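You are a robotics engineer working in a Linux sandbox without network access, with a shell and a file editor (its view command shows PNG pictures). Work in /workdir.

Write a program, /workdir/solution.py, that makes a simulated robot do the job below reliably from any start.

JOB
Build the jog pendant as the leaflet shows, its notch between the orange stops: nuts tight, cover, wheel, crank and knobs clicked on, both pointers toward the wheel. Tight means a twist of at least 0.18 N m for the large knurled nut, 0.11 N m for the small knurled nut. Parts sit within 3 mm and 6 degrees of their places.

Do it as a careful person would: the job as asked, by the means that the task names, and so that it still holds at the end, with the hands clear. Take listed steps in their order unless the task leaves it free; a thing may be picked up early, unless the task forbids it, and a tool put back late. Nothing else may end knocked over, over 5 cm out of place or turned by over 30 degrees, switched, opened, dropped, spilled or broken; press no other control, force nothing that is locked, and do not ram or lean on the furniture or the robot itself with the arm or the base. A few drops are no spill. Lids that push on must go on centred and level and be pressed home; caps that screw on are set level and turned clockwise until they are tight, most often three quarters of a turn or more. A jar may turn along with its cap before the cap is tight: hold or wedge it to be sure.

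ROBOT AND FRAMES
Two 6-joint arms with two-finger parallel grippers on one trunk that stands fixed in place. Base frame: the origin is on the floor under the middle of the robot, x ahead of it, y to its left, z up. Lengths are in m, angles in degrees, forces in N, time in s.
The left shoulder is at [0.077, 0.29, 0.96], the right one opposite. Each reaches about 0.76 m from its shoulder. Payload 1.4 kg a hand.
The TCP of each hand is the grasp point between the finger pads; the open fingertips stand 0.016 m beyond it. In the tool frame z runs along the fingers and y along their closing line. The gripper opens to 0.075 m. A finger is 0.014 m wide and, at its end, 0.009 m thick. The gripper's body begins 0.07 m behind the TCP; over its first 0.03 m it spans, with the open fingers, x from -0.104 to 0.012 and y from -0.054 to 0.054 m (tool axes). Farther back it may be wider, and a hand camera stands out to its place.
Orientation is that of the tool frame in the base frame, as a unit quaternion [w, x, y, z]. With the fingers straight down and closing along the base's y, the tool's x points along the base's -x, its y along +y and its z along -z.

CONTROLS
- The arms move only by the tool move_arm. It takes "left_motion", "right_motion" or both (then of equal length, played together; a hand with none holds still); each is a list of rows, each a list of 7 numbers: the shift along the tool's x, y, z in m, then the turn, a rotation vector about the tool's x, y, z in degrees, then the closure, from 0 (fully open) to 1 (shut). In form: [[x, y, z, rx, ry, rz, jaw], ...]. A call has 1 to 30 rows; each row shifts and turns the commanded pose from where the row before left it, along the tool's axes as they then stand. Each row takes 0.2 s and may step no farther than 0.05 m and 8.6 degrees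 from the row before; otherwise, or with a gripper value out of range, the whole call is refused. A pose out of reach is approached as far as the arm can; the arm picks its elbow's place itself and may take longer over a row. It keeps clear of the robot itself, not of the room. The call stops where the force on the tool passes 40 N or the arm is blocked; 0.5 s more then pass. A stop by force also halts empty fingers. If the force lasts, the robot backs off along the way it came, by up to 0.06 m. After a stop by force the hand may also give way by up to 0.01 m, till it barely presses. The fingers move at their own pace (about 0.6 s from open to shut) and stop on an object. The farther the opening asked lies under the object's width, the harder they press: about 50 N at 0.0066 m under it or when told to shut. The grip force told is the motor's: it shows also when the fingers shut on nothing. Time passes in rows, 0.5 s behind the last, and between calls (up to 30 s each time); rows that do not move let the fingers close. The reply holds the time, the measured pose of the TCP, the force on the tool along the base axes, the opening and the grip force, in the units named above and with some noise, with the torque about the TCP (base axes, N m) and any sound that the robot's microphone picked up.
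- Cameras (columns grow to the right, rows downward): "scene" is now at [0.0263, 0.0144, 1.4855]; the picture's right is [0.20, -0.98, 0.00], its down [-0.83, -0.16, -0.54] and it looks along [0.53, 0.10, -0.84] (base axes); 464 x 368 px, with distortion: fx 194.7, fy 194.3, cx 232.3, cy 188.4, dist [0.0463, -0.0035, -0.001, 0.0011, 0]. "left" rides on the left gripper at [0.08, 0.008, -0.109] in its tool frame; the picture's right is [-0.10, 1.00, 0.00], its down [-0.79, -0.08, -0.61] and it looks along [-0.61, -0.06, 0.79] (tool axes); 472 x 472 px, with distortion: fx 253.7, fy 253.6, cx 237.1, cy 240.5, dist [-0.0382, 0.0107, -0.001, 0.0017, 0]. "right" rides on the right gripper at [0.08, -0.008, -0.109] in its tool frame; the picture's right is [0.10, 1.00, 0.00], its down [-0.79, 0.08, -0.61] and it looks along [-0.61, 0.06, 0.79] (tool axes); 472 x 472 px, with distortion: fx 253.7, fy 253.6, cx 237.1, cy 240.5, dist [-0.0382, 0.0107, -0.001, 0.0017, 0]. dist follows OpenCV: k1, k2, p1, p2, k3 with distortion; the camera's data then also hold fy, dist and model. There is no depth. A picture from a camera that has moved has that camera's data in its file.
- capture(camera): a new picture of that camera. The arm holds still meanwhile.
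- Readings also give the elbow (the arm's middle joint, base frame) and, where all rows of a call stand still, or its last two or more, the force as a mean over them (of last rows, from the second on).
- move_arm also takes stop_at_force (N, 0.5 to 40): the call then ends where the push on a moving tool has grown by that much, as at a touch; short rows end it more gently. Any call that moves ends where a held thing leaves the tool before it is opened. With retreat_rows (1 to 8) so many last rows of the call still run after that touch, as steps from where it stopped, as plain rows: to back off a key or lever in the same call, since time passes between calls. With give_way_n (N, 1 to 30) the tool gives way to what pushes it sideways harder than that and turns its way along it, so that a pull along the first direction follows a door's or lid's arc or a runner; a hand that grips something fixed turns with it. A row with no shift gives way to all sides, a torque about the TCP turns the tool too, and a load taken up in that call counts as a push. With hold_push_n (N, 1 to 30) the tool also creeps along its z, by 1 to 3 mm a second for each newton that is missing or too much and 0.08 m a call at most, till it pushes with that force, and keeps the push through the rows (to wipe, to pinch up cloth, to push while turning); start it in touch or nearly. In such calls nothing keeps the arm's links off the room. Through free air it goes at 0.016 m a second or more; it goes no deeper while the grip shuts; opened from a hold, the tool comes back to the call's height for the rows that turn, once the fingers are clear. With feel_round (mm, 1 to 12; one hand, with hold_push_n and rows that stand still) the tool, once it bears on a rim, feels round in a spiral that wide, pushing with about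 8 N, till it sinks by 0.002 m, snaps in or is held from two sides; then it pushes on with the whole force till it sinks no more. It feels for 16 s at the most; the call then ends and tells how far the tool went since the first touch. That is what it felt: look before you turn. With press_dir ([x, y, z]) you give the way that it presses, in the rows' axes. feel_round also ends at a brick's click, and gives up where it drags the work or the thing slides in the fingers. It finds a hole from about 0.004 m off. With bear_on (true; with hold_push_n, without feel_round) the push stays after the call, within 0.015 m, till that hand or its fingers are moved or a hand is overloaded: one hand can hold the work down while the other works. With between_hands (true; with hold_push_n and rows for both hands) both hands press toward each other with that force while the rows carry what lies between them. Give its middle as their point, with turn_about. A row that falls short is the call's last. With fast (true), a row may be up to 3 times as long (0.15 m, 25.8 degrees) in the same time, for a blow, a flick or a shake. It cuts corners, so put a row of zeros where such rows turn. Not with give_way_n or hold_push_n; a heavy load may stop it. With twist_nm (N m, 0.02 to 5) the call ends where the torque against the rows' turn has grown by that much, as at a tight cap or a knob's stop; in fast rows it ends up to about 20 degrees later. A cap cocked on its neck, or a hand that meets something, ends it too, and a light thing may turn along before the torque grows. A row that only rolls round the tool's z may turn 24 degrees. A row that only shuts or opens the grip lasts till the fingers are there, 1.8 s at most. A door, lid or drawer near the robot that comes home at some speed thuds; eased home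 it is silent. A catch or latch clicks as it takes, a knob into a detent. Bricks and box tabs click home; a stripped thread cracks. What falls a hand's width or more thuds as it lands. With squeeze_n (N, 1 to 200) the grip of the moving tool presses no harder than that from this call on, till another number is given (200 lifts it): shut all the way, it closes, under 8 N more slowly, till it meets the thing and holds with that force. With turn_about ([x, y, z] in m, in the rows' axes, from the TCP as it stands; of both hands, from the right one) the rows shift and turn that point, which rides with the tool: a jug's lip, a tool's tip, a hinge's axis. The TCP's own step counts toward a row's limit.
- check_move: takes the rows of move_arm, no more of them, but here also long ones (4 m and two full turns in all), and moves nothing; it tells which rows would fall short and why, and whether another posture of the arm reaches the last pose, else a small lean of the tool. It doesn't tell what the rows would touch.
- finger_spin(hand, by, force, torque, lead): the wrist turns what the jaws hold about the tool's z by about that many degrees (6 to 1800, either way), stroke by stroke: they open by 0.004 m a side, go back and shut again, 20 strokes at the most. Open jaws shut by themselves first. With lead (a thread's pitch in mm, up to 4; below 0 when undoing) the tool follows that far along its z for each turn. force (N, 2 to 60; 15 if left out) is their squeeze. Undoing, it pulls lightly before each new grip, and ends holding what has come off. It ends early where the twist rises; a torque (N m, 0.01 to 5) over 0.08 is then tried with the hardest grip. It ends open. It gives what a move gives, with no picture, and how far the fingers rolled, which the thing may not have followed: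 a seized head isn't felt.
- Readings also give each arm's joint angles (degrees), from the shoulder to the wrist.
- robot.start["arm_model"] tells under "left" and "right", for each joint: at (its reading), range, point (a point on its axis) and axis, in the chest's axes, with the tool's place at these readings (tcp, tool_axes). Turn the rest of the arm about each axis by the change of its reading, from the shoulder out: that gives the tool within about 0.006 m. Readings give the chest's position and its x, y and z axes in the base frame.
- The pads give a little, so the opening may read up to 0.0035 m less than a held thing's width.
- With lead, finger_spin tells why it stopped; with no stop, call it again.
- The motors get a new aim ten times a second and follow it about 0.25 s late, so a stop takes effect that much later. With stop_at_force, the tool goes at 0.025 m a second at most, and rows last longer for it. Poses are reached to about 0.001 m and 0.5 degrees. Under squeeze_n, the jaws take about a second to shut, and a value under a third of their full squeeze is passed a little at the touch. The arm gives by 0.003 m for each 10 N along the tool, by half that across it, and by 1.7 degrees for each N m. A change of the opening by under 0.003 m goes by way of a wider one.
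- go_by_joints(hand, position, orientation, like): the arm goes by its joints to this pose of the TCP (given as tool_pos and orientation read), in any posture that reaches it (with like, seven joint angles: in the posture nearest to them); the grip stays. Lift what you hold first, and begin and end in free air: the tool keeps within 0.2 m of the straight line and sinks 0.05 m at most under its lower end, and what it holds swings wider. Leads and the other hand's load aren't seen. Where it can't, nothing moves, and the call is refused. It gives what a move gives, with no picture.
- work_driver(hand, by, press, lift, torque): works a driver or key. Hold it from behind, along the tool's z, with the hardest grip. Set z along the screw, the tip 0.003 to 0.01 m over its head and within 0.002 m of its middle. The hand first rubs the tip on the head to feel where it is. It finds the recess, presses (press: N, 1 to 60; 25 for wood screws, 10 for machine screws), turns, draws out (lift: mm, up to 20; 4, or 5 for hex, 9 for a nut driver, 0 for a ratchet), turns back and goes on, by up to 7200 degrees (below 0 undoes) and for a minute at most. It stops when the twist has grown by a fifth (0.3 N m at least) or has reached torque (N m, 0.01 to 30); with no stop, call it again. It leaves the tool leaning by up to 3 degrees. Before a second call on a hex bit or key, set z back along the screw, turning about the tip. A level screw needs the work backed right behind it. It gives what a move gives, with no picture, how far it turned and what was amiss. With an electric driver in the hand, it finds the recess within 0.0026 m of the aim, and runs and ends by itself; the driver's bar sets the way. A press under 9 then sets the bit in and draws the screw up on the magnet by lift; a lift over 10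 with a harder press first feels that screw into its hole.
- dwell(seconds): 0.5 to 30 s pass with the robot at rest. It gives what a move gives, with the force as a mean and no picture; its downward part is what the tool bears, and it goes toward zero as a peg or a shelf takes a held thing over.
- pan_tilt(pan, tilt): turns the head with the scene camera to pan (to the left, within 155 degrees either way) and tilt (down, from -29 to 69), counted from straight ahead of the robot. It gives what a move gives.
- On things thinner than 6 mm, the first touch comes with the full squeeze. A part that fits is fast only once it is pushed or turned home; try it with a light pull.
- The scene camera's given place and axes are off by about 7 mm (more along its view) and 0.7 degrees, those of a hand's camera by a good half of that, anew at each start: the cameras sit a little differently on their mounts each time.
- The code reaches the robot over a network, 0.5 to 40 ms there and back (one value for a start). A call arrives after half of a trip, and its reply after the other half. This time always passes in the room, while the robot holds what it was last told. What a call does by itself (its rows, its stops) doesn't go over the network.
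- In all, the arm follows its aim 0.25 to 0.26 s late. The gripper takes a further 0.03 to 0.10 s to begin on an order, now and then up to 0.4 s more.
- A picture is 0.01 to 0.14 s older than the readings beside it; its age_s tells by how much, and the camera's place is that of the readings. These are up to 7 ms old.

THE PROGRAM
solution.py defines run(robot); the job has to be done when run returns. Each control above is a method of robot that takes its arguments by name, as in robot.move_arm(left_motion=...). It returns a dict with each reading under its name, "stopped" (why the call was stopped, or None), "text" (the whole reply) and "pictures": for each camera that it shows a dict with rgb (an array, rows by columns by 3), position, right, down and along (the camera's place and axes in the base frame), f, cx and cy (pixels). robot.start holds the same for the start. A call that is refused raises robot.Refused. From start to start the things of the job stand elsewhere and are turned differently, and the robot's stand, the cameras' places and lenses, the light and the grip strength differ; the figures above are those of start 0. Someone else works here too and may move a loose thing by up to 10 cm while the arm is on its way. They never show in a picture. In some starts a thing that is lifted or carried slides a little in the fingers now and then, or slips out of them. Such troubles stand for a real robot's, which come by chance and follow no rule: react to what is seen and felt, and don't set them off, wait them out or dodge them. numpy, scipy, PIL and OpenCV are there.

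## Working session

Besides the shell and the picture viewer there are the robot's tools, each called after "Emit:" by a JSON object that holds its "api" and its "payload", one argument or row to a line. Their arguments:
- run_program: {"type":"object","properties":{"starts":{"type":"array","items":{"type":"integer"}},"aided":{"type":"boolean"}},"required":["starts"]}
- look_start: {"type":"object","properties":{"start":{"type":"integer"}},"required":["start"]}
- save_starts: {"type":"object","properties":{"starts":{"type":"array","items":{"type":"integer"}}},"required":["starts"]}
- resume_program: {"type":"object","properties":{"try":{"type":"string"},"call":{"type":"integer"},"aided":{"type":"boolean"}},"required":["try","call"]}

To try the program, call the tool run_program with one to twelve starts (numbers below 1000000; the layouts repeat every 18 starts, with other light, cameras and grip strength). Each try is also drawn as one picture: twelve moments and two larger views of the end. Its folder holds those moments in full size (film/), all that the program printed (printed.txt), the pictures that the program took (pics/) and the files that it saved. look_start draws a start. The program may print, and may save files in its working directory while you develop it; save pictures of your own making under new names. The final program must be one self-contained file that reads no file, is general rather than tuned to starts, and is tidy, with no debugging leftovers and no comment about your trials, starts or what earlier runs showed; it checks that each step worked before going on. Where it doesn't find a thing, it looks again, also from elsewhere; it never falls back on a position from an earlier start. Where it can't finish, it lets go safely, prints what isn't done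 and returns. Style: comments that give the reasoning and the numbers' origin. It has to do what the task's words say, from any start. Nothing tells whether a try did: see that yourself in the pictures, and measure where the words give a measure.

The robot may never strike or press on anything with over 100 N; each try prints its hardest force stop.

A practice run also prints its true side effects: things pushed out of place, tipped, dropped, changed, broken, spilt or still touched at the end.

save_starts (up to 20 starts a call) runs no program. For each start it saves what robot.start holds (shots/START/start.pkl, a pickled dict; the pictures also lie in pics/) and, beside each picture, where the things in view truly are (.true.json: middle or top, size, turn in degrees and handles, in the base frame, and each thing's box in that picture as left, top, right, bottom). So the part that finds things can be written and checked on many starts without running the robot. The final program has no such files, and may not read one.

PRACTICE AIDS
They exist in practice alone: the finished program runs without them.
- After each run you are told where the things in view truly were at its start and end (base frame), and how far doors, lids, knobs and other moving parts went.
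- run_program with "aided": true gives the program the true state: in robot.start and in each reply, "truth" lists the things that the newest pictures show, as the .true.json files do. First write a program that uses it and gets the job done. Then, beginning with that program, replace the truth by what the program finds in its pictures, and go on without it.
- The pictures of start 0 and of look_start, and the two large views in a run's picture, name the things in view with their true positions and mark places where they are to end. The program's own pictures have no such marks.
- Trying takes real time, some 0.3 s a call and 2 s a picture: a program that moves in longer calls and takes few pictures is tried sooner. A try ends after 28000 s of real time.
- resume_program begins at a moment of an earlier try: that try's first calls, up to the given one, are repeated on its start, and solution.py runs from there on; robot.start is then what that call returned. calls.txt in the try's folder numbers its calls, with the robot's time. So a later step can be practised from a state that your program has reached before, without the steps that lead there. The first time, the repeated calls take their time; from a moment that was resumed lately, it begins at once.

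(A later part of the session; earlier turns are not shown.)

```bash
cd /workdir && cat src/h_job.py
```

```text
# ---------------------------------------------------------------------------
# The job.
# ---------------------------------------------------------------------------

@dataclasses.dataclass
class Seat:
    """Where a part belongs: on which earlier part, at which place of that, and how it gets there.

    ledges: heights above the seat at which the part is caught if it is off by more than their play (in x, y).
    stiffness: the lean of the hand that counts as a slight drawback.
    clicks: whether it has to be pressed home.
    screws: whether it has to be turned tight.
    patience: the cost of going there directly above which the part is rather laid down on the way.
    """

    name: str
    kind: Kind
    parent: str
    at: tuple
    ledges: dict
    stiffness: float = 15
    clicks: bool = False
    screws: bool = False
    patience: float = 4

    @property
    def entry(self):
        return max(self.ledges)

    def resting(self, place, seen):
        """The likeliest pose of a seated part that was seen there. What is clicked or screwed on has no play."""
        share = 0 if self.clicks or self.screws else 0.7
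        return pose(place[:3, 3] + share * gap(seen, place)[:3] * (1, 1, 0), yaw=yaw_of(place if self.kind is COVER else seen))


# The ledges are the rims of the seats, the tops of the shafts and the shoulders of the bushings; their play is
# the clearance and what the chamfers add to it.
SEATS = [
    Seat("shell", SHELL, "cradle", (0, 0, 14.3), {8.6: 2}),
    Seat("board", BOARD, "shell", (BOARD_X + 0.3, 0, 7.3), {10.2: (5, 1.8), 6.5: 1.5}),
    Seat("near switch", SWITCH, "board", (SWITCH_XS[0] - BOARD_X, 0, BOARD_TOP), {4.7: 1.5}),
    Seat("far switch", SWITCH, "board", (SWITCH_XS[1] - BOARD_X, 0, BOARD_TOP), {4.7: 1.5}),
    Seat("encoder", ENCODER, "board", (ENCODER_X - BOARD_X, 0, BOARD_TOP), {4.4: 2.2}),
    Seat("gland", GLAND, "shell", (-84.8, 0, 4.8), {13: (1, 9), 10.3: (9, 0.75)}, 40),
    Seat("cover", COVER, "shell", (0, 0, 18.1), {36: 3.5, 17: 1.5}, 8, clicks=True),
    Seat("ring", RING, "encoder", (0, 0, 22.1), {23: 5.5, 13.5: 1.8}),
    Seat("near nut", SMALL_NUT, "near switch", (0, 0, 25.3), {14.8: 3.3, 5.3: 1.3}, screws=True),
    Seat("far nut", SMALL_NUT, "far switch", (0, 0, 25.3), {14.8: 3.3, 5.3: 1.3}, screws=True),
    Seat("large nut", LARGE_NUT, "encoder", (0, 0, 31.1), {14.8: 5.3, 4.8: 1.4}, screws=True),
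    Seat("wheel", WHEEL, "encoder", (0, 0, 37), {9: 1.5}, 10, clicks=True),
    Seat("near knob", KNOB, "near switch", (0, 0, 31.2), {8.8: 1.5}, 8, clicks=True),
    Seat("far knob", KNOB, "far switch", (0, 0, 31.2), {8.8: 1.5}, 8, clicks=True),
    Seat("crank", CRANK, "wheel", (0, -15, 5.7), {8: 1.2}, 25, clicks=True, patience=12),
]
FLOORS = (0, 13, 24, 45)        # what a stray part may lie on: the mat, the cover or cradle, the board, the pendant


class Doubt:
    """How far a held part may be from where the pictures put it, as weights on a grid of errors.

    A picture tells the part's direction well and its distance badly. The height at which it comes to rest tells
    that, since it can only stand on the ledge to which its true offset leads.
    """

    def __init__(self, sight, along):
        side, across = unit(cross(sight, Z)), np.arange(-2.4, 2.5, 0.4)
        steps = grid(np.arange(-8, 8.1, 0.4), across, across)
        self.errors = steps @ np.array([sight, side, cross(sight, side)])
        self.prior = (1 + np.square(steps / (along, 0.55, 0.55)) / 4).prod(axis=1) ** -2.5      # with long tails
        self.prior /= self.prior.sum()
        self.weights = self.prior

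    def aim(self):
        """The sideways offset, as pictured, at which the part is likeliest to go in."""
        level = self.errors * (1, 1, 0)
        best = level[self.weights.argmax()]
        for _ in range(8):      # a landing scatters by 0.6 mm, and the seats have a little more play than that
            near = self.weights * np.exp(-0.5 * np.square((level - best) / 0.9).sum(axis=1))
            best = near @ level / near.sum()
        return -best

    def landed(self, offset, ledges):
        """Learn from the offset at which the part seems to stand; returns the chance that it is home, and its height."""
        true, passing, caught = offset + self.errors, 1.0, 0.0

        def stands_at(height):
            return np.exp(-0.5 * ((true[:, 2] - height) / 0.9) ** 2)

        for height, play in ledges.items():     # even within the play it may stick on a chamfer
            catching = 0.1 + 0.9 * ndtr(3 * (np.linalg.norm(true[:, :2] / play, axis=1) - 1))
            caught = caught + passing * catching * (0.03 + stands_at(height - 0.3))
            passing = passing * (1 - catching)
        home = (0.02 + passing) * stands_at(0.2) * self.weights
        weights = home + caught * self.weights
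        chance, self.weights = home.sum() / weights.sum(), 0.97 * weights / weights.sum() + 0.03 * self.prior
        return chance, self.weights @ true[:, 2]


class Progress:
    """How far a nut has come, by what the wrist has felt.

    It is run down till the twist stops a stroke. The joints' friction can feign that, so the nut then has to prove
    it with a fresh grip: a small one by stopping a second stroke, the large one by standing three hard pulls.
    """

    def __init__(self, kind):
        self.large = kind is LARGE_NUT
        self.turned, self.snug, self.proofs = 0.0, False, 0

    def stroke(self):
        """The squeeze for the next stroke, and the twist that is to end it.

        The pads slip at 0.011 N m for each newton of squeeze. At about 0.26 N m a small nut wrenches the cover off,
        so one that is snug already is held too lightly for that.
        """
        return (19, 0.14) if self.snug else (27 if self.ending else 15, 0.17)

    def note_stroke(self, angle, stopped):
        if stopped:
            self.proofs += not self.large
        elif not self.snug:         # in the light grip the pads may have slipped first
            self.proofs = 0
        self.turned, self.snug = self.turned + angle, stopped

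    def note_pull(self, most):
        """A reading of 0.36 N m leaves the 0.18 N m that are asked even if friction is at its worst."""
        self.snug = most > 0.36
        self.proofs = self.proofs + 1 if self.snug else 0

    @property
    def ending(self):
        return self.snug or self.turned > 1000

    @property
    def tight(self):
        """The thread is three turns long; before the nut has had these, more proof is asked."""
        return self.proofs >= 2 + self.large + 2 * (self.turned < 1050)


def nut_grip(foot, middle, lean, yaw):
    """The grip on a nut that comes down on the point foot; the lower corner of the fingertips stays just above that.

    Leaning by 15 degrees puts the wrist over the nut, so that the arm's large joints hardly move in a stroke,
    and lifts the backs of the fingers over the neighbouring shaft. Leaning more makes the arm reach farther.
    """
    return hand_pose(foot + Z * 5.5, middle + yaw, lean) @ pose(vec((15 - lean) / 7.5, 0, 3 - TIP))


class Job(Bench):
    def __init__(self, robot):
        super().__init__(robot)
        self.seated = {"cradle": self.cradle}
        self.nuts = {}          # the Progress of each nut
        self.tight = set()
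        self.last_seen = {}     # for each kind, where one was lost sight of
        self.facing = Z         # which way the top of the part that was rolled last pointed
        self.mishaps = 0        # in the present step
        self.blind = 0          # pictures in a row that did not show the held part
        self.mendings = 0       # rounds of pressing in a row that brought no click
        self.unheard = 0        # clicks that are taken for done without having been heard

    def place_of(self, seat):
        parent = self.seated[seat.parent]
        yaw = yaw_of(self.seated.get("shell", parent).T if parent.kind is not BOARD else parent.T)
        return pose(parent.T[:3, 3] + rot(Z * (yaw_of(parent.T) if parent.kind.turn == 360 else 0)) @ seat.at, yaw=yaw)

    # --- Finding a thing

    def refit(self, views, thing, prior, reach=3.0, mean=None, heights=(0,)):
        """Correct the thing's pose from the views, and return the fit."""
        starts = [shifted(thing.T, Z * height) for height in heights]
        fit = locate(views, thing.kind.shape, starts, prior, reach, self.bodies(thing), mean=mean)
        dbg("refit", thing.kind.name, fit.support, fit.T[:3, 3], fit=fit, view=views[0], quiet=True)
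        if fit.plausible:
            thing.T = fit.T
        return fit

    def nearer_arm(self, point):
        return min(self.arms, key=lambda arm: np.linalg.norm(point - arm.shoulder))

    def inspect(self, thing, arm):
        """Look at the thing closely from two sides; tells whether it is still there."""
        views = self.look_at(arm, thing.middle, 205 + thing.kind.radius / 2, (-35, 35))
        if thing.kind.may_lean and thing.kind.height < 9:       # from above, a slight lean of a flat thing hardly shows
            views = self.look_at(arm, thing.middle, 220, [0], slant=30) + views
        if views:
            seen = examine(views[::-1], thing.kind, thing.T, self.bodies(thing), 9, thorough=True)
            dbg("inspect", thing.kind.name, seen.quality, gap(seen.T, thing.T), "tilt", tilt_of(seen.T), seen.middle, view=views[-1])
            if seen.quality > 0.29:
                thing.T, thing.quality = trued(views, seen, self.bodies(thing)), seen.quality
                return True
        self.lose(thing)
        return False

    def lose(self, thing):
        self.things.remove(thing)
        self.last_seen[thing.kind.part] = thing.middle

    def search(self, kind, near):
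        """Look again for a thing: round where it last was, then over the whole mat from changing places."""
        if near is not None:
            views = []
            for dx, dy in ((0, 0), (70, 60), (70, -60), (-70, 60), (-70, -60)):
                target = near * (1, 1, 0) + (dx, dy, 0)
                views += self.look_at(self.nearer_arm(target), target, 250, [dy / 3])
                if len(views) in (1, 3, 5):
                    self.take_stock(views, near[:2] - 170, near[:2] + 170, (0,) if len(views) < 5 else FLOORS)
                    if kind not in self.missing():
                        return
        for shift, turn in (((0, 0), 25), ((40, 45), -25), ((-30, -40), 0)):
            if self.loose(kind):
                return
            self.survey(shift, turn, (0,) if turn > 0 else FLOORS)

    def search_all(self):
        while self.last_seen:
            self.search(*self.last_seen.popitem())

    def fetch(self, kind):
        """A loose thing of the kind, freshly seen. All that has gone astray is sought first: it may lie on this one."""
        for _ in range(4):
            if not self.loose(kind):
                self.last_seen.setdefault(kind, None)
            self.search_all()
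            if not self.loose(kind):
                break
            thing = min(self.loose(kind), key=lambda thing: np.linalg.norm(thing.middle))
            if self.inspect(thing, self.nearer_arm(thing.middle + Y * -40)):
                return thing
            self.search_all()
            for found in self.loose(kind):
                if np.linalg.norm(found.middle - thing.middle) < 8:
                    return found
        raise Trouble(f"the {kind.name} was not found")

    # --- Taking and leaving

    def descend(self, arm, measure, height, last, about=None):
        """Come down from a height over a goal to the last height, steering by pictures.

        measure() takes a picture and tells the nudge that leads to the goal. Friction leaves the arm a little off
        its command at each stop, so each picture is heeded less than the one before; and while the hand is
        not in line at the last height, it bobs, which frees the joints.
        """
        for k in range(9):
            miss = measure() + np.r_[Z * height, 0, 0, 0]
            aside, askew = np.linalg.norm(miss[:2]), np.linalg.norm(miss[3:])
            dbg("  descend", height, miss)
            if aside > 25 or askew > 25:
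                raise Trouble("a part is not where it was thought to be")
            if height <= last and k > 0 and (aside < 0.7 + 0.12 * k and askew < 1 + 0.2 * k or k == 8):
                return miss
            miss *= max(0.4, 1 / (1 + 0.7 * k))
            lower = max(last, height - 5) if height > last + 8 else last
            if height > last:
                arm.creep(miss + np.r_[Z * (lower - height), 0, 0, 0], about=about)
            else:
                arm.creep(miss + np.r_[Z * 5, 0, 0, 0], -Z * 5, about=about)
            height = lower

    def ease_off(self, arm):
        """Take the load off the hand, which would else spring when it lets go."""
        arm.creep(gap(shifted(arm.tool(), -Z * 2), arm.aimed()))

    def touch_down(self, arm):
        """Lower the hand till it no longer follows and bears down with more than the joints' friction accounts for."""
        for _ in range(6):
            before = arm.tool()[2, 3]
            arm.creep(-Z * 4)
            if before - arm.tool()[2, 3] < 1.6 and arm.push() > 3:
                return

    def pick(self, thing, errand):
        arm, kind, flat = errand.arm, thing.kind, lies_flat(thing.kind, thing.T)

        def measure(touching=False):
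            # A picture tells a thing's distance to only 2 mm; the height of the mat, where known, tells it better.
            view = self.look(arm)
            floor, doubt = (lowest_tip(arm.tool()), 0.7) if touching else (0, 1.2 if view.anchored else 3)
            mean = shifted(levelled(kind, thing.T), Z * floor) if flat else None
            prior = spread(4, 4, doubt, 0.6, 0.6, 4) if flat else spread(4, 4, 2, 2, 2, 3)
            if not self.refit([view], thing, prior, 6, mean).plausible and \
                    self.refit([view], thing, spread(8, 8, 8, 2, 2, 4), 16, heights=(-9, 0, 9)).quality < 0.3:
                raise Trouble(f"the {kind.name} is no longer where it was")
            return gap(thing.T @ errand.grasp, arm.tool())

        self.open_to(arm, errand.opening)
        tips = lowest_tip(thing.T @ errand.grasp, errand.opening)
        hover, clear = min(thing.corners[:, 2].max() - tips, 16) + 4, tips - thing.corners[:, 2].min()
        self.travel(arm, shifted(thing.T @ errand.grasp, Z * (hover + 8)))
        miss = self.descend(arm, measure, hover + 8, hover)
        thin = flat and (clear < 1 or kind.grips[0][0][2] < 1)
        if thin:
            arm.creep(-Z * (hover + 1 - miss[2]))
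            self.touch_down(arm)
            miss = measure(True)
        else:
            # Friction holds the arm up to 5 mm behind its command, so the height is always come at from above.
            arm.creep(-Z * (hover - 3 - miss[2]))
            for k in range(5):
                miss = measure()
                if -1.8 - 0.2 * k < miss[2] < 1.4 + 0.2 * k or k == 4 or arm.push() > 12:
< truncated lines 305-602 >
...ad or catch, it would lift the whole pendant
            task = [(0, place @ pose(yaw=yaw)) for yaw in range(0, 360, seat.kind.turn or 15)], seat.entry + 12, seat.stiffness
            errand = planner.best(*task)
            dbg("direct", errand and errand.cost)
            if errand is None or errand.cost > seat.patience + 6 * relays:
                plan = planner.swivel if seat.kind is CRANK else planner.detour     # it can't be stood up on its thin pin
                detour = plan(self.nearer_arm(place[:3, 3]), *task)
                if detour and (errand is None or detour.cost + 2 < errand.cost):
                    self.shift(thing, detour)
                    continue
            if errand:
                dbg("errand", seat.name, errand.arm.side, errand.cost, "yaw", yaw_of(thing.T @ errand.grasp @ pose(yaw=180)), "lean", 180 - tilt_of(errand.grasp), "open", errand.opening)
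                self.pick(thing, errand)
                self.fit(seat, errand)
                return
            if not self.clear_away(beside):
                break
        raise Trouble(f"no arm can take the {seat.kind.name} to its place")

    # --- The nuts

    THREAD = 3.0        # a nut slides down to this far above its end, and the pitch is 1 mm
    STROKE = 40.0       # each way; farther round, a finger would meet the neighbouring nut
    LOOSE = 14.0        # the fingers open by this for the swing back, in which the hand strays by up to 5 mm

    def wrench(self, seat, foot):
        """The arm that best turns a nut there, and its grip for each yaw from the middle of its strokes."""
        options, free = [], 32 if seat.kind is LARGE_NUT else 8       # the small nuts are each other's neighbours
        for arm, lean, middle in itertools.product(self.arms, (15, 22, 30), range(-free, free + 1, 8)):
            grip = functools.partial(nut_grip, foot, middle, lean)
            joints = [arm.solve(grip(self.STROKE * k / 2)) for k in range(-2, 3)]
            if all(q is not None for q in joints):
                cost = abs(middle) / free + (lean - 15) / 5 + max(0, 55 - min(q[2] for q in joints)) / 4
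                options.append((cost + self.misgivings(arm, grip(self.STROKE)) / 2, arm, grip))
        if not options:
            raise Trouble("no arm can turn the nut")
        dbg("wrench", min(options, key=lambda option: option[0])[0], min(options, key=lambda option: option[0])[2].args)
        return min(options, key=lambda option: option[0])[1:]

    @contextlib.contextmanager
    def gripping(self, arm, nut, squeeze):
        """Hold the nut for a stroke. What the hand felt only counts if the nut was still in the fingers at its end."""
        width = 2 * nut.kind.radius
        arm.jaws(0, squeeze_n=squeeze)
        if abs(arm.opening() - width) > 3:
            raise Trouble(f"the fingers did not get the {nut.kind.name}")
        yield
        if abs(arm.opening() - width) > 3:
            raise Trouble(f"the fingers have slipped off the {nut.kind.name}")
        arm.jaws(width + self.LOOSE, squeeze_n=200)

    def pull(self, arm, grip, yaw):
        """Pull the held nut on till the wrist reads 0.48 N m; returns the last yaw and the highest reading.

        That much twist would wrench the cover off, so the hand bears down with 10 N meanwhile. It stiffens
        by up to 0.1 N m a degree at the thread's end, hence the small steps.
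        """
        most, pressed = 0.0, -Z * 20
        arm.follow([shifted(grip(yaw), pressed)], 2.5)
        while yaw > -5 and most < 0.48 and not self.sprung():
            step = 2.5 if arm.twist() < 0.22 else 1.5
            arm.trace([shifted(grip(yaw - step * share / 3), pressed) for share in (1, 2, 3)])
            yaw, most = yaw - step, max(most, arm.twist())
            dbg("  pull", yaw, arm.twist(), vec(*arm.read("contact_force")), arm.opening(), quiet=True)
        arm.follow([shifted(grip(yaw + 3), pressed), grip(yaw + 3)], 4)
        return yaw + 3, most

    def tighten(self, seat):
        """Run the nut down its thread by strokes of the wrist, and pull it tight."""
        nut, foot = self.seated[seat.name], self.place_of(seat)[:3, 3] - Z * self.THREAD
        (arm, free_grip), yaw, trim = self.wrench(seat, foot), self.STROKE, np.zeros(3)
        progress = self.nuts.setdefault(seat.name, Progress(seat.kind))

        def grip(yaw):
            return shifted(free_grip(yaw), trim)

        def measure(rise=0.0):
            self.look(arm)
            return gap(shifted(free_grip(yaw), Z * rise), arm.tool())

        def line_up(start, within, rise=0.0):
            """Swing the open hand back to the start of a stroke, and centre it on the nut."""
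            nonlocal yaw, trim
            if abs(yaw - start) > 1:
                arm.trace([grip(yaw + share * (start - yaw)) for share in (0.1, 0.3, 0.55, 0.78, 0.93, 1)], fast=True)
            yaw = start
            for _ in range(3):
                miss = measure(rise)[:3]
                dbg("  nut miss", miss, trim, arm.push())
                trim = np.clip(trim + 0.3 * miss, -4, 5)
                if np.linalg.norm(miss) < within:
                    break
                arm.follow([shifted(grip(yaw), share * miss) for share in (0.7, 0)], 2.5)

        self.open_to(arm, 2 * nut.kind.radius + self.LOOSE)
        self.travel(arm, shifted(grip(yaw), Z * 25))
        self.descend(arm, measure, 25, 15)
        arm.creep(-Z * 15)
        for _ in range(36):
            nut.T = shifted(self.place_of(seat), -Z * min(self.THREAD, progress.turned / 400))
            if progress.tight:
                break
            if progress.snug and progress.large:
                line_up(25, 2.2, rise=1.5)      # so that the fingertips do not rub on the ring
                with self.gripping(arm, nut, 50):
                    yaw, most = self.pull(arm, grip, yaw)
                progress.note_pull(most)
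                dbg("pulled", yaw, most, tr(self, "nut"))
            else:
                # The last part is turned slowly: the arm runs on for 0.3 s after a stop.
                yaws = np.linspace(30, -30, 31) if progress.ending else np.linspace(self.STROKE, -self.STROKE, 11)
                squeeze, twist = progress.stroke()
                line_up(yaws[0], 3 if progress.ending else 4.5)
                with self.gripping(arm, nut, squeeze):
                    stopped = "torque" in str(arm.trace([grip(each) for each in yaws[1:]], twist_nm=twist))
                    angle = gap(grip(yaw), arm.aimed())[5]
                    dbg("stroke", squeeze, angle, "twist", arm.twist(), vec(*arm.read("contact_force")), arm.opening(), stopped, tr(self, "nut"))
                progress.note_stroke(angle, stopped)
                yaw -= angle
            if self.sprung():
                raise Trouble("a part has sprung off")
        else:
            if not progress.proofs:     # it has not caught its thread, and has to be put on anew
                del self.nuts[seat.name]
                self.unseat([seat])
            raise Trouble(f"the {seat.name} does not get tight")
        arm.creep(Z * 22)
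        down = shifted(self.place_of(seat), -Z * self.THREAD)
        miss, quality = self.measure_seated(self.two_views(arm, foot), nut, down)
        nut.T = down
        if quality > 0.25 and miss[2] > 2:
            del self.nuts[seat.name]
            raise Trouble(f"the {seat.name} is not down")
        self.tight.add(seat.name)

    # --- Checking and mending

    def amiss(self, seats):
        """Look the pendant over from three sides; returns those of the seats whose parts do not show in their places."""
        views, faulty = self.look_at(self.nearer_arm(Z), Z * 50, 215, (-45, 0, 45)), []
        for seat in seats:
            thing, place = self.seated[seat.name], shifted(self.place_of(seat), -Z * self.THREAD * (seat.name in self.tight))
            if seat.kind.turn < 360:
                place = pose(place[:3, 3], yaw=yaw_of(thing.T))
            miss, quality = self.measure_seated(views, thing, place)
            least = 0.15 if seat.kind is WHEEL and "crank" in self.seated else 0.36     # the crank hides the brass eyelet
            if quality < least or np.linalg.norm(miss[:2]) > 3 or abs(miss[2]) > 4 or abs(miss[5]) > 6:
                faulty.append(seat)
            else:
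                thing.T = seat.resting(place, thing.T)
        return faulty

    def unseat(self, seats):
        for seat in seats:
            self.seated.pop(seat.name).fixed = False

    def visit(self, thing, grasps, width, opening):
        """Bring a hand to the easiest of these poses in the frame of a part of the pendant; returns the arm."""
        planner = Planner(self, thing)
        efforts = [(planner.effort(arm, thing.T @ grasp, width, (2,), 40), arm, thing.T @ grasp)
                   for grasp in grasps for arm in self.arms]
        efforts = [(effort[0], arm, tool) for effort, arm, tool in efforts if effort]
        if not efforts:
            raise Trouble(f"no arm can get at the {thing.kind.name}")
        arm, tool = min(efforts, key=lambda effort: effort[0])[1:]
        self.open_to(arm, opening)
        self.travel(arm, shifted(tool, Z * 30))
        self.descend(arm, lambda: self.look(arm) and gap(tool, arm.tool()), 30, 22)
        arm.creep(-Z * 22)
        return arm

    def sprung(self):
        """Whether fewer parts have been heard to click on, and not to spring off again, than ought to be fast."""
        return self.link.snaps + self.unheard - self.link.pops < sum(seat.clicks for seat in SEATS if seat.name in self.seated)

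    def mend(self):
        """A part is not known to be fast. Fit it anew if it has left its place; else press all clicked parts on again."""
        parts = [seat for seat in SEATS if seat.clicks and seat.name in self.seated]
        cover, tops = self.seated["cover"], parts[1:]
        free = tops if "ring" in self.seated else parts     # under the ring, the cover cannot be taken off
        self.unseat(self.amiss(free) if free else [])
        targets = [(self.seated[seat.name], [0], [0]) for seat in tops if seat.name in self.seated]
        for thing, xs, ys in targets + [(cover, xs, (-22, 0, 22)) for xs in ((10, -27), (-27, -64))]:
            if self.sprung():
                arm = self.visit(thing, [hand_pose(spot, yaw, lean) @ pose(-Z * TIP) for lean in (0, 15)
                                         for spot in grid(xs, ys, [thing.kind.height + 1]) for yaw in range(-90, 91, 45)], 0, 0)
                arm.creep(-Z * 25)
                arm.creep(Z * 35)
        self.mendings = self.mendings + 1 if self.sprung() else 0
        if self.mendings >= 2 and not self.amiss(parts):    # all are in place, and none gives way to a push
            self.mendings, self.unheard = 0, self.unheard + 1
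        elif self.mendings:
            for x in (-30, 30) if not tops else ():      # gripping cover and shell at once squares them for the next try
                arm = self.visit(cover, [hand_pose((x, 0, -6), 0, lean) @ pose(-Z * TIP) for lean in (0, 15, 30)], 58, 70)
                arm.jaws(0, squeeze_n=20)
                arm.jaws(70, squeeze_n=200)
            raise Trouble("a part was pressed home without a click")

    # --- The whole

    def let_go(self):
        """After a mishap: set down what a hand still holds, and note what it has lost."""
        for arm in self.arms:
            thing = arm.held
            with contextlib.suppress(Trouble):      # where it can't go straight up, it travels from where it is
                if arm.push() > 6:
                    self.ease_off(arm)
                if thing and arm.grips():
                    arm.creep(Z * 25)
            if thing and arm.grips():
                planner = Planner(self, thing)
                errand = planner.onward(arm, planner.free_places(self.arms[0])) or planner.onward(arm, planner.free_places(arm))
                if errand:
                    self.put_down(errand)
                    continue
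            if thing:
                thing.T, arm.held = arm.tool() @ arm.hold, None
                self.lose(thing)
            arm.jaws(max(arm.span, min(arm.opening() + 8, FULL_OPENING)), squeeze_n=200)

    def attempt(self, step, *arguments):
        """Do the step, starting it afresh after each mishap."""
        for self.mishaps in range(10):
            try:
                if self.mishaps:
                    self.let_go()
                return step(*arguments)
            except Trouble as trouble:
                dbg("TROUBLE", trouble)
                print(f"Mishap: {trouble}.")
                last_trouble = trouble
                if self.last_goal:
                    self.shunned.append((*self.last_goal, 8 if isinstance(trouble, Bump) else 2))
        raise last_trouble

    def undone(self):
        return [seat for seat in SEATS if seat.name not in (self.tight if seat.screws else self.seated)]

    def advance(self):
        """Do what is due next."""
        if self.sprung():
            return self.mend()
        if self.mishaps and [seat.kind for seat in self.undone()[:1]] == [COVER]:       # what is under it may be in its way
            self.unseat(self.amiss(SEATS[2:6]))
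        for seat in self.undone()[:1]:
            (self.tighten if seat.name in self.seated else self.mount)(seat)
            checkpoint(self, seat.name + (" tight" if seat.name in self.tight else " on"))
            dbg("DONE", seat.name, self.link.snaps, self.link.pops, tr(self, "nut", "cover", "knob", "wheel", "crank"))

    def build(self):
        """Go through the leaflet's steps; returns the seats whose parts look wrong in the end."""
        self.attempt(self.find_cradle)
        self.attempt(self.survey)
        for _ in range(3 * len(SEATS)):
            if self.undone() or self.sprung():
                self.attempt(self.advance)
        return self.attempt(self.amiss, [seat for seat in SEATS if seat.name in self.seated and seat.clicks])

    def leave(self):
        """Set down what is held and take the hands away, as far as that can be done."""
        with contextlib.suppress(Trouble):
            self.attempt(self.let_go)
        for arm in self.arms:
            with contextlib.suppress(Trouble):
                self.attempt(self.park, arm)


def run(robot):
    job, faulty = Job(robot), []
    BENCH[:] = [job]  # dbg
    try:
        faulty = job.build()
    except Trouble as trouble:
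        print(f"Stopped, because {trouble}.")
    finally:
        job.leave()
    if job.undone():
        print("Not done: " + ", ".join(seat.name for seat in job.undone()) + ".")
    if faulty:
        print("Fitted, but not seen in the right place: " + ", ".join(seat.name for seat in faulty) + ".")
    if job.unheard:
        print("A part was pressed home and is seen in its place, but its click was not heard.")
    if not job.undone() and not faulty:
        print("The pendant is built.")
```

View /workdir/runs/038_start49/film.png

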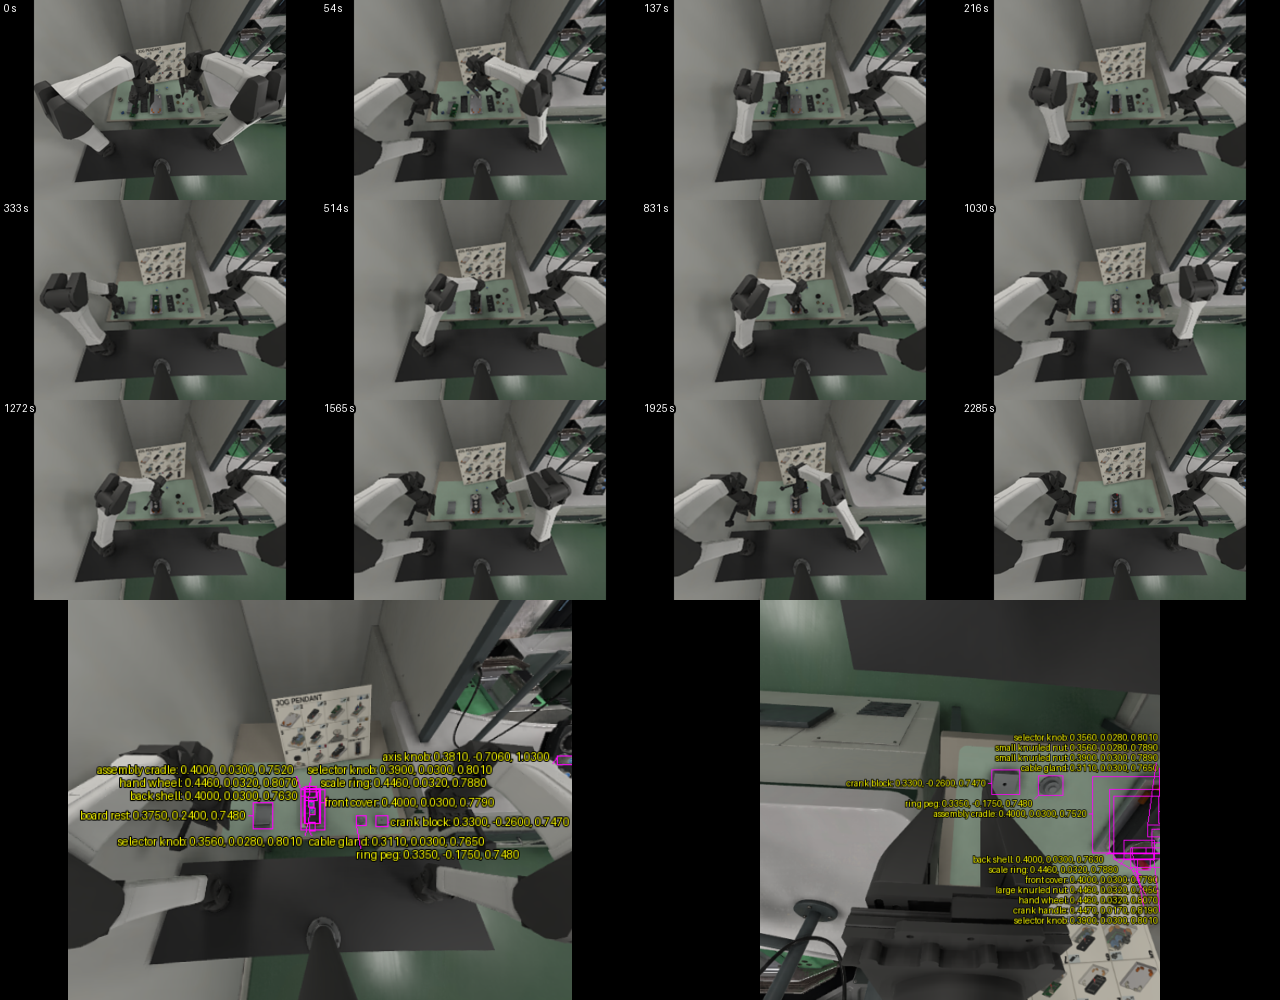

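```bash
cd /workdir && grep -n -E "DONE|stroke|pulled|TROUBLE|seated|wrench" runs/038_start49/log.txt | sed -n 1,200p | cut -c1-200
```

```text
189: 117  186s seated back shell 0.59 [-0.2 0.5 0.1 1.1 0.1 0.0] [-0.2 0.5 14.4] [True, True] #53
191: 117  186s DONE shell 0 0 
265: 160  253s seated circuit board 0.61 [0.4 -0.6 -0.3 -0.4 -0.1 -0.1] [6.6 -0.3 21.3] [True, True] #71
267: 160  253s DONE board 0 0 
331: 206  312s seated rotary switch 0.51 [-0.5 0.0 1.0 -0.9 0.1 0.1] [-43.6 -0.4 24.2] [True, True] #87
333: 206  312s DONE near switch 0 0 
396: 259  384s seated rotary switch 0.52 [-0.2 -0.4 1.4 -1.8 -0.0 0.4] [-9.4 -1.0 24.6] [True, True] #104
398: 259  384s DONE far switch 0 0 
473: 312  456s seated encoder 0.54 [0.1 -0.5 0.7 0.4 0.4 -0.0] [46.9 -1.7 23.9] [True, True] #123
475: 312  456s DONE encoder 0 0 
564: 377  545s seated cable gland 0.42 [0.3 -0.6 -0.4 -0.4 -3.7 0.4] [-84.4 -0.8 18.7] [True, True] #146
570: 381  552s seated cable gland 0.53 [0.3 -0.5 -0.3 -0.1 -3.5 -0.5] [-84.5 -0.7 18.8] [True, True] #148
572: 381  552s DONE gland 0 0 
710: 464  671s seated front cover 0.58 [0.4 0.1 0.2 -0.1 0.5 -0.4] [-0.3 -0.6 32.6] [True, True] #180
712: 464  671s DONE cover 1 0 
795: 521  754s seated scale ring 0.63 [0.6 -0.1 0.5 0.5 -0.9 0.0] [46.0 -0.8 45.8] [True, True] #204
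797: 521  754s DONE ring 1 0 
858: 565  816s seated small nut 0.55 [0.1 0.0 1.2 2.8 -2.3 -0.0] [-44.2 0.0 49.7] [True, True] #221
860: 565  816s DONE near nut 1 0 
861: 565  816s wrench 0.00 (array([-44.25,   0.07,  45.5 ]), 0, 15)
886: 585  844s stroke 15 80.00 twist 0.04 [0.8 -1.8 3.0] 22.10 False 
893: 592  857s stroke 15 80.00 twist 0.09 [5.5 -3.8 0.8] 21.60 False 
897: 597  867s stroke 15 80.00 twist 0.09 [-0.6 1.0 1.6] 22.00 False 
904: 604  878s stroke 15 80.00 twist 0.04 [2.8 -3.5 1.0] 22.10 False 
908: 609  889s stroke 15 80.00 twist 0.12 [-2.3 3.0 0.8] 22.00 False 
915: 616  901s stroke 15 80.00 twist 0.04 [2.8 -4.2 -0.2] 22.00 False 
919: 621  910s stroke 15 80.00 twist -0.01 [0.6 0.1 3.0] 21.90 False 
923: 626  921s stroke 15 80.00 twist 0.11 [1.7 -2.0 0.4] 21.80 False 
927: 631  930s stroke 15 80.00 twist 0.01 [-1.1 0.7 0.6] 22.50 False 
931: 636  937s stroke 15 80.00 twist 0.05 [1.4 -0.9 0.2] 22.50 False 
935: 641  944s stroke 15 80.00 twist 0.08 [0.3 -0.6 2.0] 22.60 False 
939: 646  953s stroke 15 80.00 twist 0.10 [4.2 -4.2 0.3] 22.40 False 
943: 651  961s stroke 15 80.00 twist 0.06 [-3.2 2.1 0.1] 21.90 False 
947: 656  977s stroke 27 60.00 twist 0.05 [0.1 -1.2 3.4] 21.80 False 
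955: 663  994s stroke 27 32.76 twist -0.06 [0.4 0.2 -1.2] 22.50 True 
960: 668 1005s stroke 19 23.08 twist 0.02 [1.1 -1.0 -1.4] 21.80 True 
966: 673 1014s seated small nut 0.58 [1.0 -0.3 0.0 -4.4 -5.4 -0.0] [-43.3 -0.2 45.5] [True, True] #250
968: 673 1014s DONE near nut 1 0 
1051: 730 1096s seated small nut 0.60 [0.6 0.1 0.1 1.9 -3.9 -0.0] [-9.5 -0.1 48.6] [True, True] #271
1053: 730 1096s DONE far nut 1 0 
1054: 730 1096s wrench 0.00 (array([-10.09,  -0.18,  45.51]), 0, 15)
1076: 748 1127s stroke 15 80.00 twist 0.05 [-0.2 -1.3 1.1] 22.50 False 
1080: 753 1137s stroke 15 80.00 twist 0.10 [3.7 -2.7 0.3] 22.60 False 
1084: 758 1146s stroke 15 80.00 twist 0.11 [-1.7 2.4 0.2] 22.00 False 
1088: 763 1156s stroke 15 80.00 twist 0.05 [-2.9 1.7 1.6] 22.10 False 
1100: 772 1171s stroke 15 80.00 twist 0.09 [-5.8 4.0 1.4] 22.00 False 
1107: 779 1182s stroke 15 80.00 twist 0.13 [0.8 -1.5 1.3] 22.10 False 
1111: 784 1193s stroke 15 80.00 twist 0.15 [5.7 -5.4 -1.1] 22.00 False 
1115: 789 1203s stroke 15 80.00 twist 0.02 [0.2 -0.7 0.5] 22.00 False 
1119: 794 1211s stroke 15 80.00 twist 0.09 [-0.5 0.7 -1.6] 22.40 False 
1123: 799 1218s stroke 15 80.00 twist 0.06 [-2.9 1.8 1.0] 22.60 False 
1127: 804 1228s stroke 15 80.00 twist 0.10 [-0.4 -0.9 1.2] 22.80 False 
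1131: 809 1240s stroke 15 80.00 twist 0.08 [-5.2 3.1 1.3] 22.20 False 
1135: 814 1250s stroke 15 80.00 twist 0.06 [-1.0 1.1 0.4] 21.90 False 
1145: 823 1272s stroke 27 60.00 twist 0.09 [-3.7 2.7 -1.2] 22.00 False 
1156: 833 1289s stroke 27 33.78 twist -0.06 [-0.2 0.6 -0.9] 22.00 True 
1167: 842 1298s stroke 19 1.11 twist -0.02 [-0.4 0.7 -0.8] 21.90 True 
1173: 849 1310s seated small nut 0.60 [-0.6 1.0 3.2 -0.1 -4.0 -0.0] [-10.7 0.8 48.7] [False, True] #304
1174: 849 1310s TROUBLE the far nut is not down
1175: 851 1313s wrench 0.00 (array([-10.21,  -0.12,  45.51]), 0, 15)
1192: 864 1330s stroke 15 15.87 twist -0.04 [-0.3 1.0 -1.0] 22.00 True 
1197: 869 1338s stroke 19 5.47 twist -0.01 [1.5 -0.5 0.6] 21.90 True 
1202: 874 1345s stroke 19 4.01 twist -0.04 [-0.9 0.8 0.6] 22.00 True 
1207: 879 1353s stroke 19 3.26 twist -0.04 [1.6 -0.8 -0.2] 22.00 True 
1213: 885 1363s seated small nut 0.61 [-0.5 0.2 3.4 0.4 -3.2 -0.0] [-10.8 0.1 48.9] [False, True] #314
1214: 885 1363s TROUBLE the far nut is not down
1215: 887 1365s wrench 0.00 (array([-10.35,   0.01,  45.51]), 0, 15)
1232: 900 1382s stroke 15 17.75 twist -0.01 [0.5 0.8 -0.4] 21.90 True 
1237: 905 1392s stroke 19 5.31 twist 0.04 [-0.1 0.4 0.0] 22.00 True 
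1245: 912 1400s stroke 19 3.77 twist -0.05 [0.2 0.0 -0.2] 22.00 True 
1250: 917 1408s stroke 19 4.95 twist -0.06 [-0.8 1.2 -0.1] 21.90 True 
1256: 923 1418s seated small nut 0.61 [-0.1 -0.2 2.1 -0.1 -3.8 -0.0] [-10.5 -0.2 47.6] [True, True] #325
1257: 923 1418s TROUBLE the far nut is not down
1258: 925 1421s wrench 0.00 (array([-10.47,   0.1 ,  45.51]), 0, 15)
1278: 940 1441s stroke 15 19.23 twist -0.03 [-4.7 5.2 0.1] 22.00 True 
1283: 945 1451s stroke 19 5.63 twist -0.05 [-0.3 0.4 -0.5] 22.00 True 
1288: 950 1459s stroke 19 4.44 twist -0.09 [-2.3 3.0 -0.1] 21.80 True 
1293: 955 1468s stroke 19 4.77 twist 0.02 [-0.1 0.9 -0.7] 22.00 True 
1299: 961 1477s seated small nut 0.59 [-0.7 0.5 2.5 0.6 -4.4 -0.0] [-11.2 0.6 48.0] [False, True] #336
1300: 961 1477s TROUBLE the far nut is not down
1301: 963 1481s wrench 0.00 (array([-10.46,   0.07,  45.51]), 0, 15)
1315: 974 1496s stroke 15 17.59 twist -0.03 [-2.0 1.3 -0.4] 22.00 True 
1320: 979 1505s stroke 19 6.21 twist 0.06 [2.4 -3.1 0.0] 21.80 True 
1325: 984 1513s stroke 19 4.71 twist -0.02 [0.8 0.4 -0.1] 21.90 True 
1330: 989 1520s stroke 19 4.75 twist -0.05 [0.0 0.3 0.0] 21.90 True 
1336: 996 1533s seated small nut 0.60 [0.1 -0.3 1.4 0.3 -4.2 -0.0] [-10.4 -0.3 46.9] [True, True] #345
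1338: 996 1533s DONE far nut 2 1 
1410:1042 1604s seated large nut 0.60 [-0.0 0.2 -0.3 -0.2 -0.3 -0.0] [45.7 1.7 54.0] [True, True] #363
1412:1042 1604s DONE large nut 2 1 
1413:1042 1604s wrench 0.00 (array([45.74,  1.43, 51.31]), 0, 15)
1429:1056 1630s stroke 15 80.00 twist 0.10 [0.6 -1.2 1.2] 24.90 False 
1433:1061 1639s stroke 15 80.00 twist 0.08 [-6.0 3.5 0.7] 25.20 False 
1437:1066 1649s stroke 15 80.00 twist 0.06 [-6.6 5.3 1.1] 25.00 False 
1441:1071 1658s stroke 15 80.00 twist 0.09 [1.2 -0.9 0.4] 24.80 False 
1448:1078 1669s stroke 15 80.00 twist 0.05 [-3.1 1.6 0.9] 24.80 False 
1452:1083 1678s stroke 15 80.00 twist 0.07 [5.9 -5.6 0.0] 25.20 False 
1456:1088 1687s stroke 15 80.00 twist 0.09 [-7.0 4.7 0.1] 25.20 False 
1460:1093 1697s stroke 15 80.00 twist 0.13 [-4.5 2.3 0.5] 26.20 False 
1464:1098 1707s stroke 15 80.00 twist 0.05 [-3.3 2.0 -0.4] 25.70 False 
1468:1103 1716s stroke 15 80.00 twist 0.06 [-2.9 2.3 0.8] 25.40 False 
1472:1108 1726s stroke 15 80.00 twist 0.11 [6.6 -4.3 -0.2] 24.70 False 
1476:1113 1736s stroke 15 80.00 twist 0.08 [-2.5 2.0 -0.2] 25.00 False 
1480:1118 1746s stroke 15 80.00 twist 0.03 [-4.1 3.2 1.1] 25.00 False 
1484:1123 1758s stroke 27 60.00 twist 0.07 [4.0 -3.1 0.7] 24.60 False 
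1492:1130 1774s stroke 27 49.92 twist 0.00 [0.0 0.9 -0.6] 25.30 True 
1516:1156 1807s pulled 3.00 0.51 
1537:1178 1834s pulled 3.00 0.58 
1554:1197 1859s pulled 3.50 0.52 
1560:1203 1870s seated large nut 0.51 [0.3 -0.6 1.0 1.7 -1.6 0.0] [46.0 0.8 52.3] [True, False] #392
1562:1203 1870s DONE large nut 2 1 
1641:1256 1947s seated hand wheel 0.51 [0.2 -0.2 -0.2 0.5 0.5 -0.9] [46.0 1.7 60.0] [False, True] #412
1643:1256 1947s DONE wheel 3 1 
1762:1333 2063s seated knob 0.43 [-0.3 0.4 0.3 0.5 1.2 1.3] [-44.3 -1.1 54.7] [True, True] #438
1764:1333 2063s DONE near knob 4 1 
1889:1420 2195s seated knob 0.56 [0.0 0.3 0.2 0.6 0.2 -1.5] [-9.8 0.4 54.6] [True, True] #468
1891:1420 2195s DONE far knob 5 1 
1977:1471 2264s seated crank 0.51 [-0.1 -0.4 0.1 -1.7 1.8 0.0] [46.2 -13.5 66.0] [True, True] #489
1979:1471 2264s DONE crank 6 1 
1987:1478 2278s seated front cover 0.61 [0.2 -0.7 0.3 -6.3 -0.8 0.1] [0.3 -0.4 32.7] [True, True, True] #492
1990:1478 2278s seated hand wheel 0.50 [0.1 -0.2 -0.2 -0.8 0.6 1.8] [46.2 1.8 60.1] [True, True, True] #492
1993:1478 2278s seated knob 0.63 [-1.4 1.4 0.5 4.9 5.5 1.3] [-45.3 0.1 55.0] [True, True, True] #492
1996:1478 2278s seated knob 0.64 [-1.0 -0.3 0.8 -1.1 3.6 -2.0] [-10.9 -0.4 55.2] [True, True, True] #492
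1998:1478 2278s seated crank 0.48 [-1.1 0.2 0.1 1.4 1.7 0.0] [46.0 -12.8 66.0] [True, True, True] #492
```

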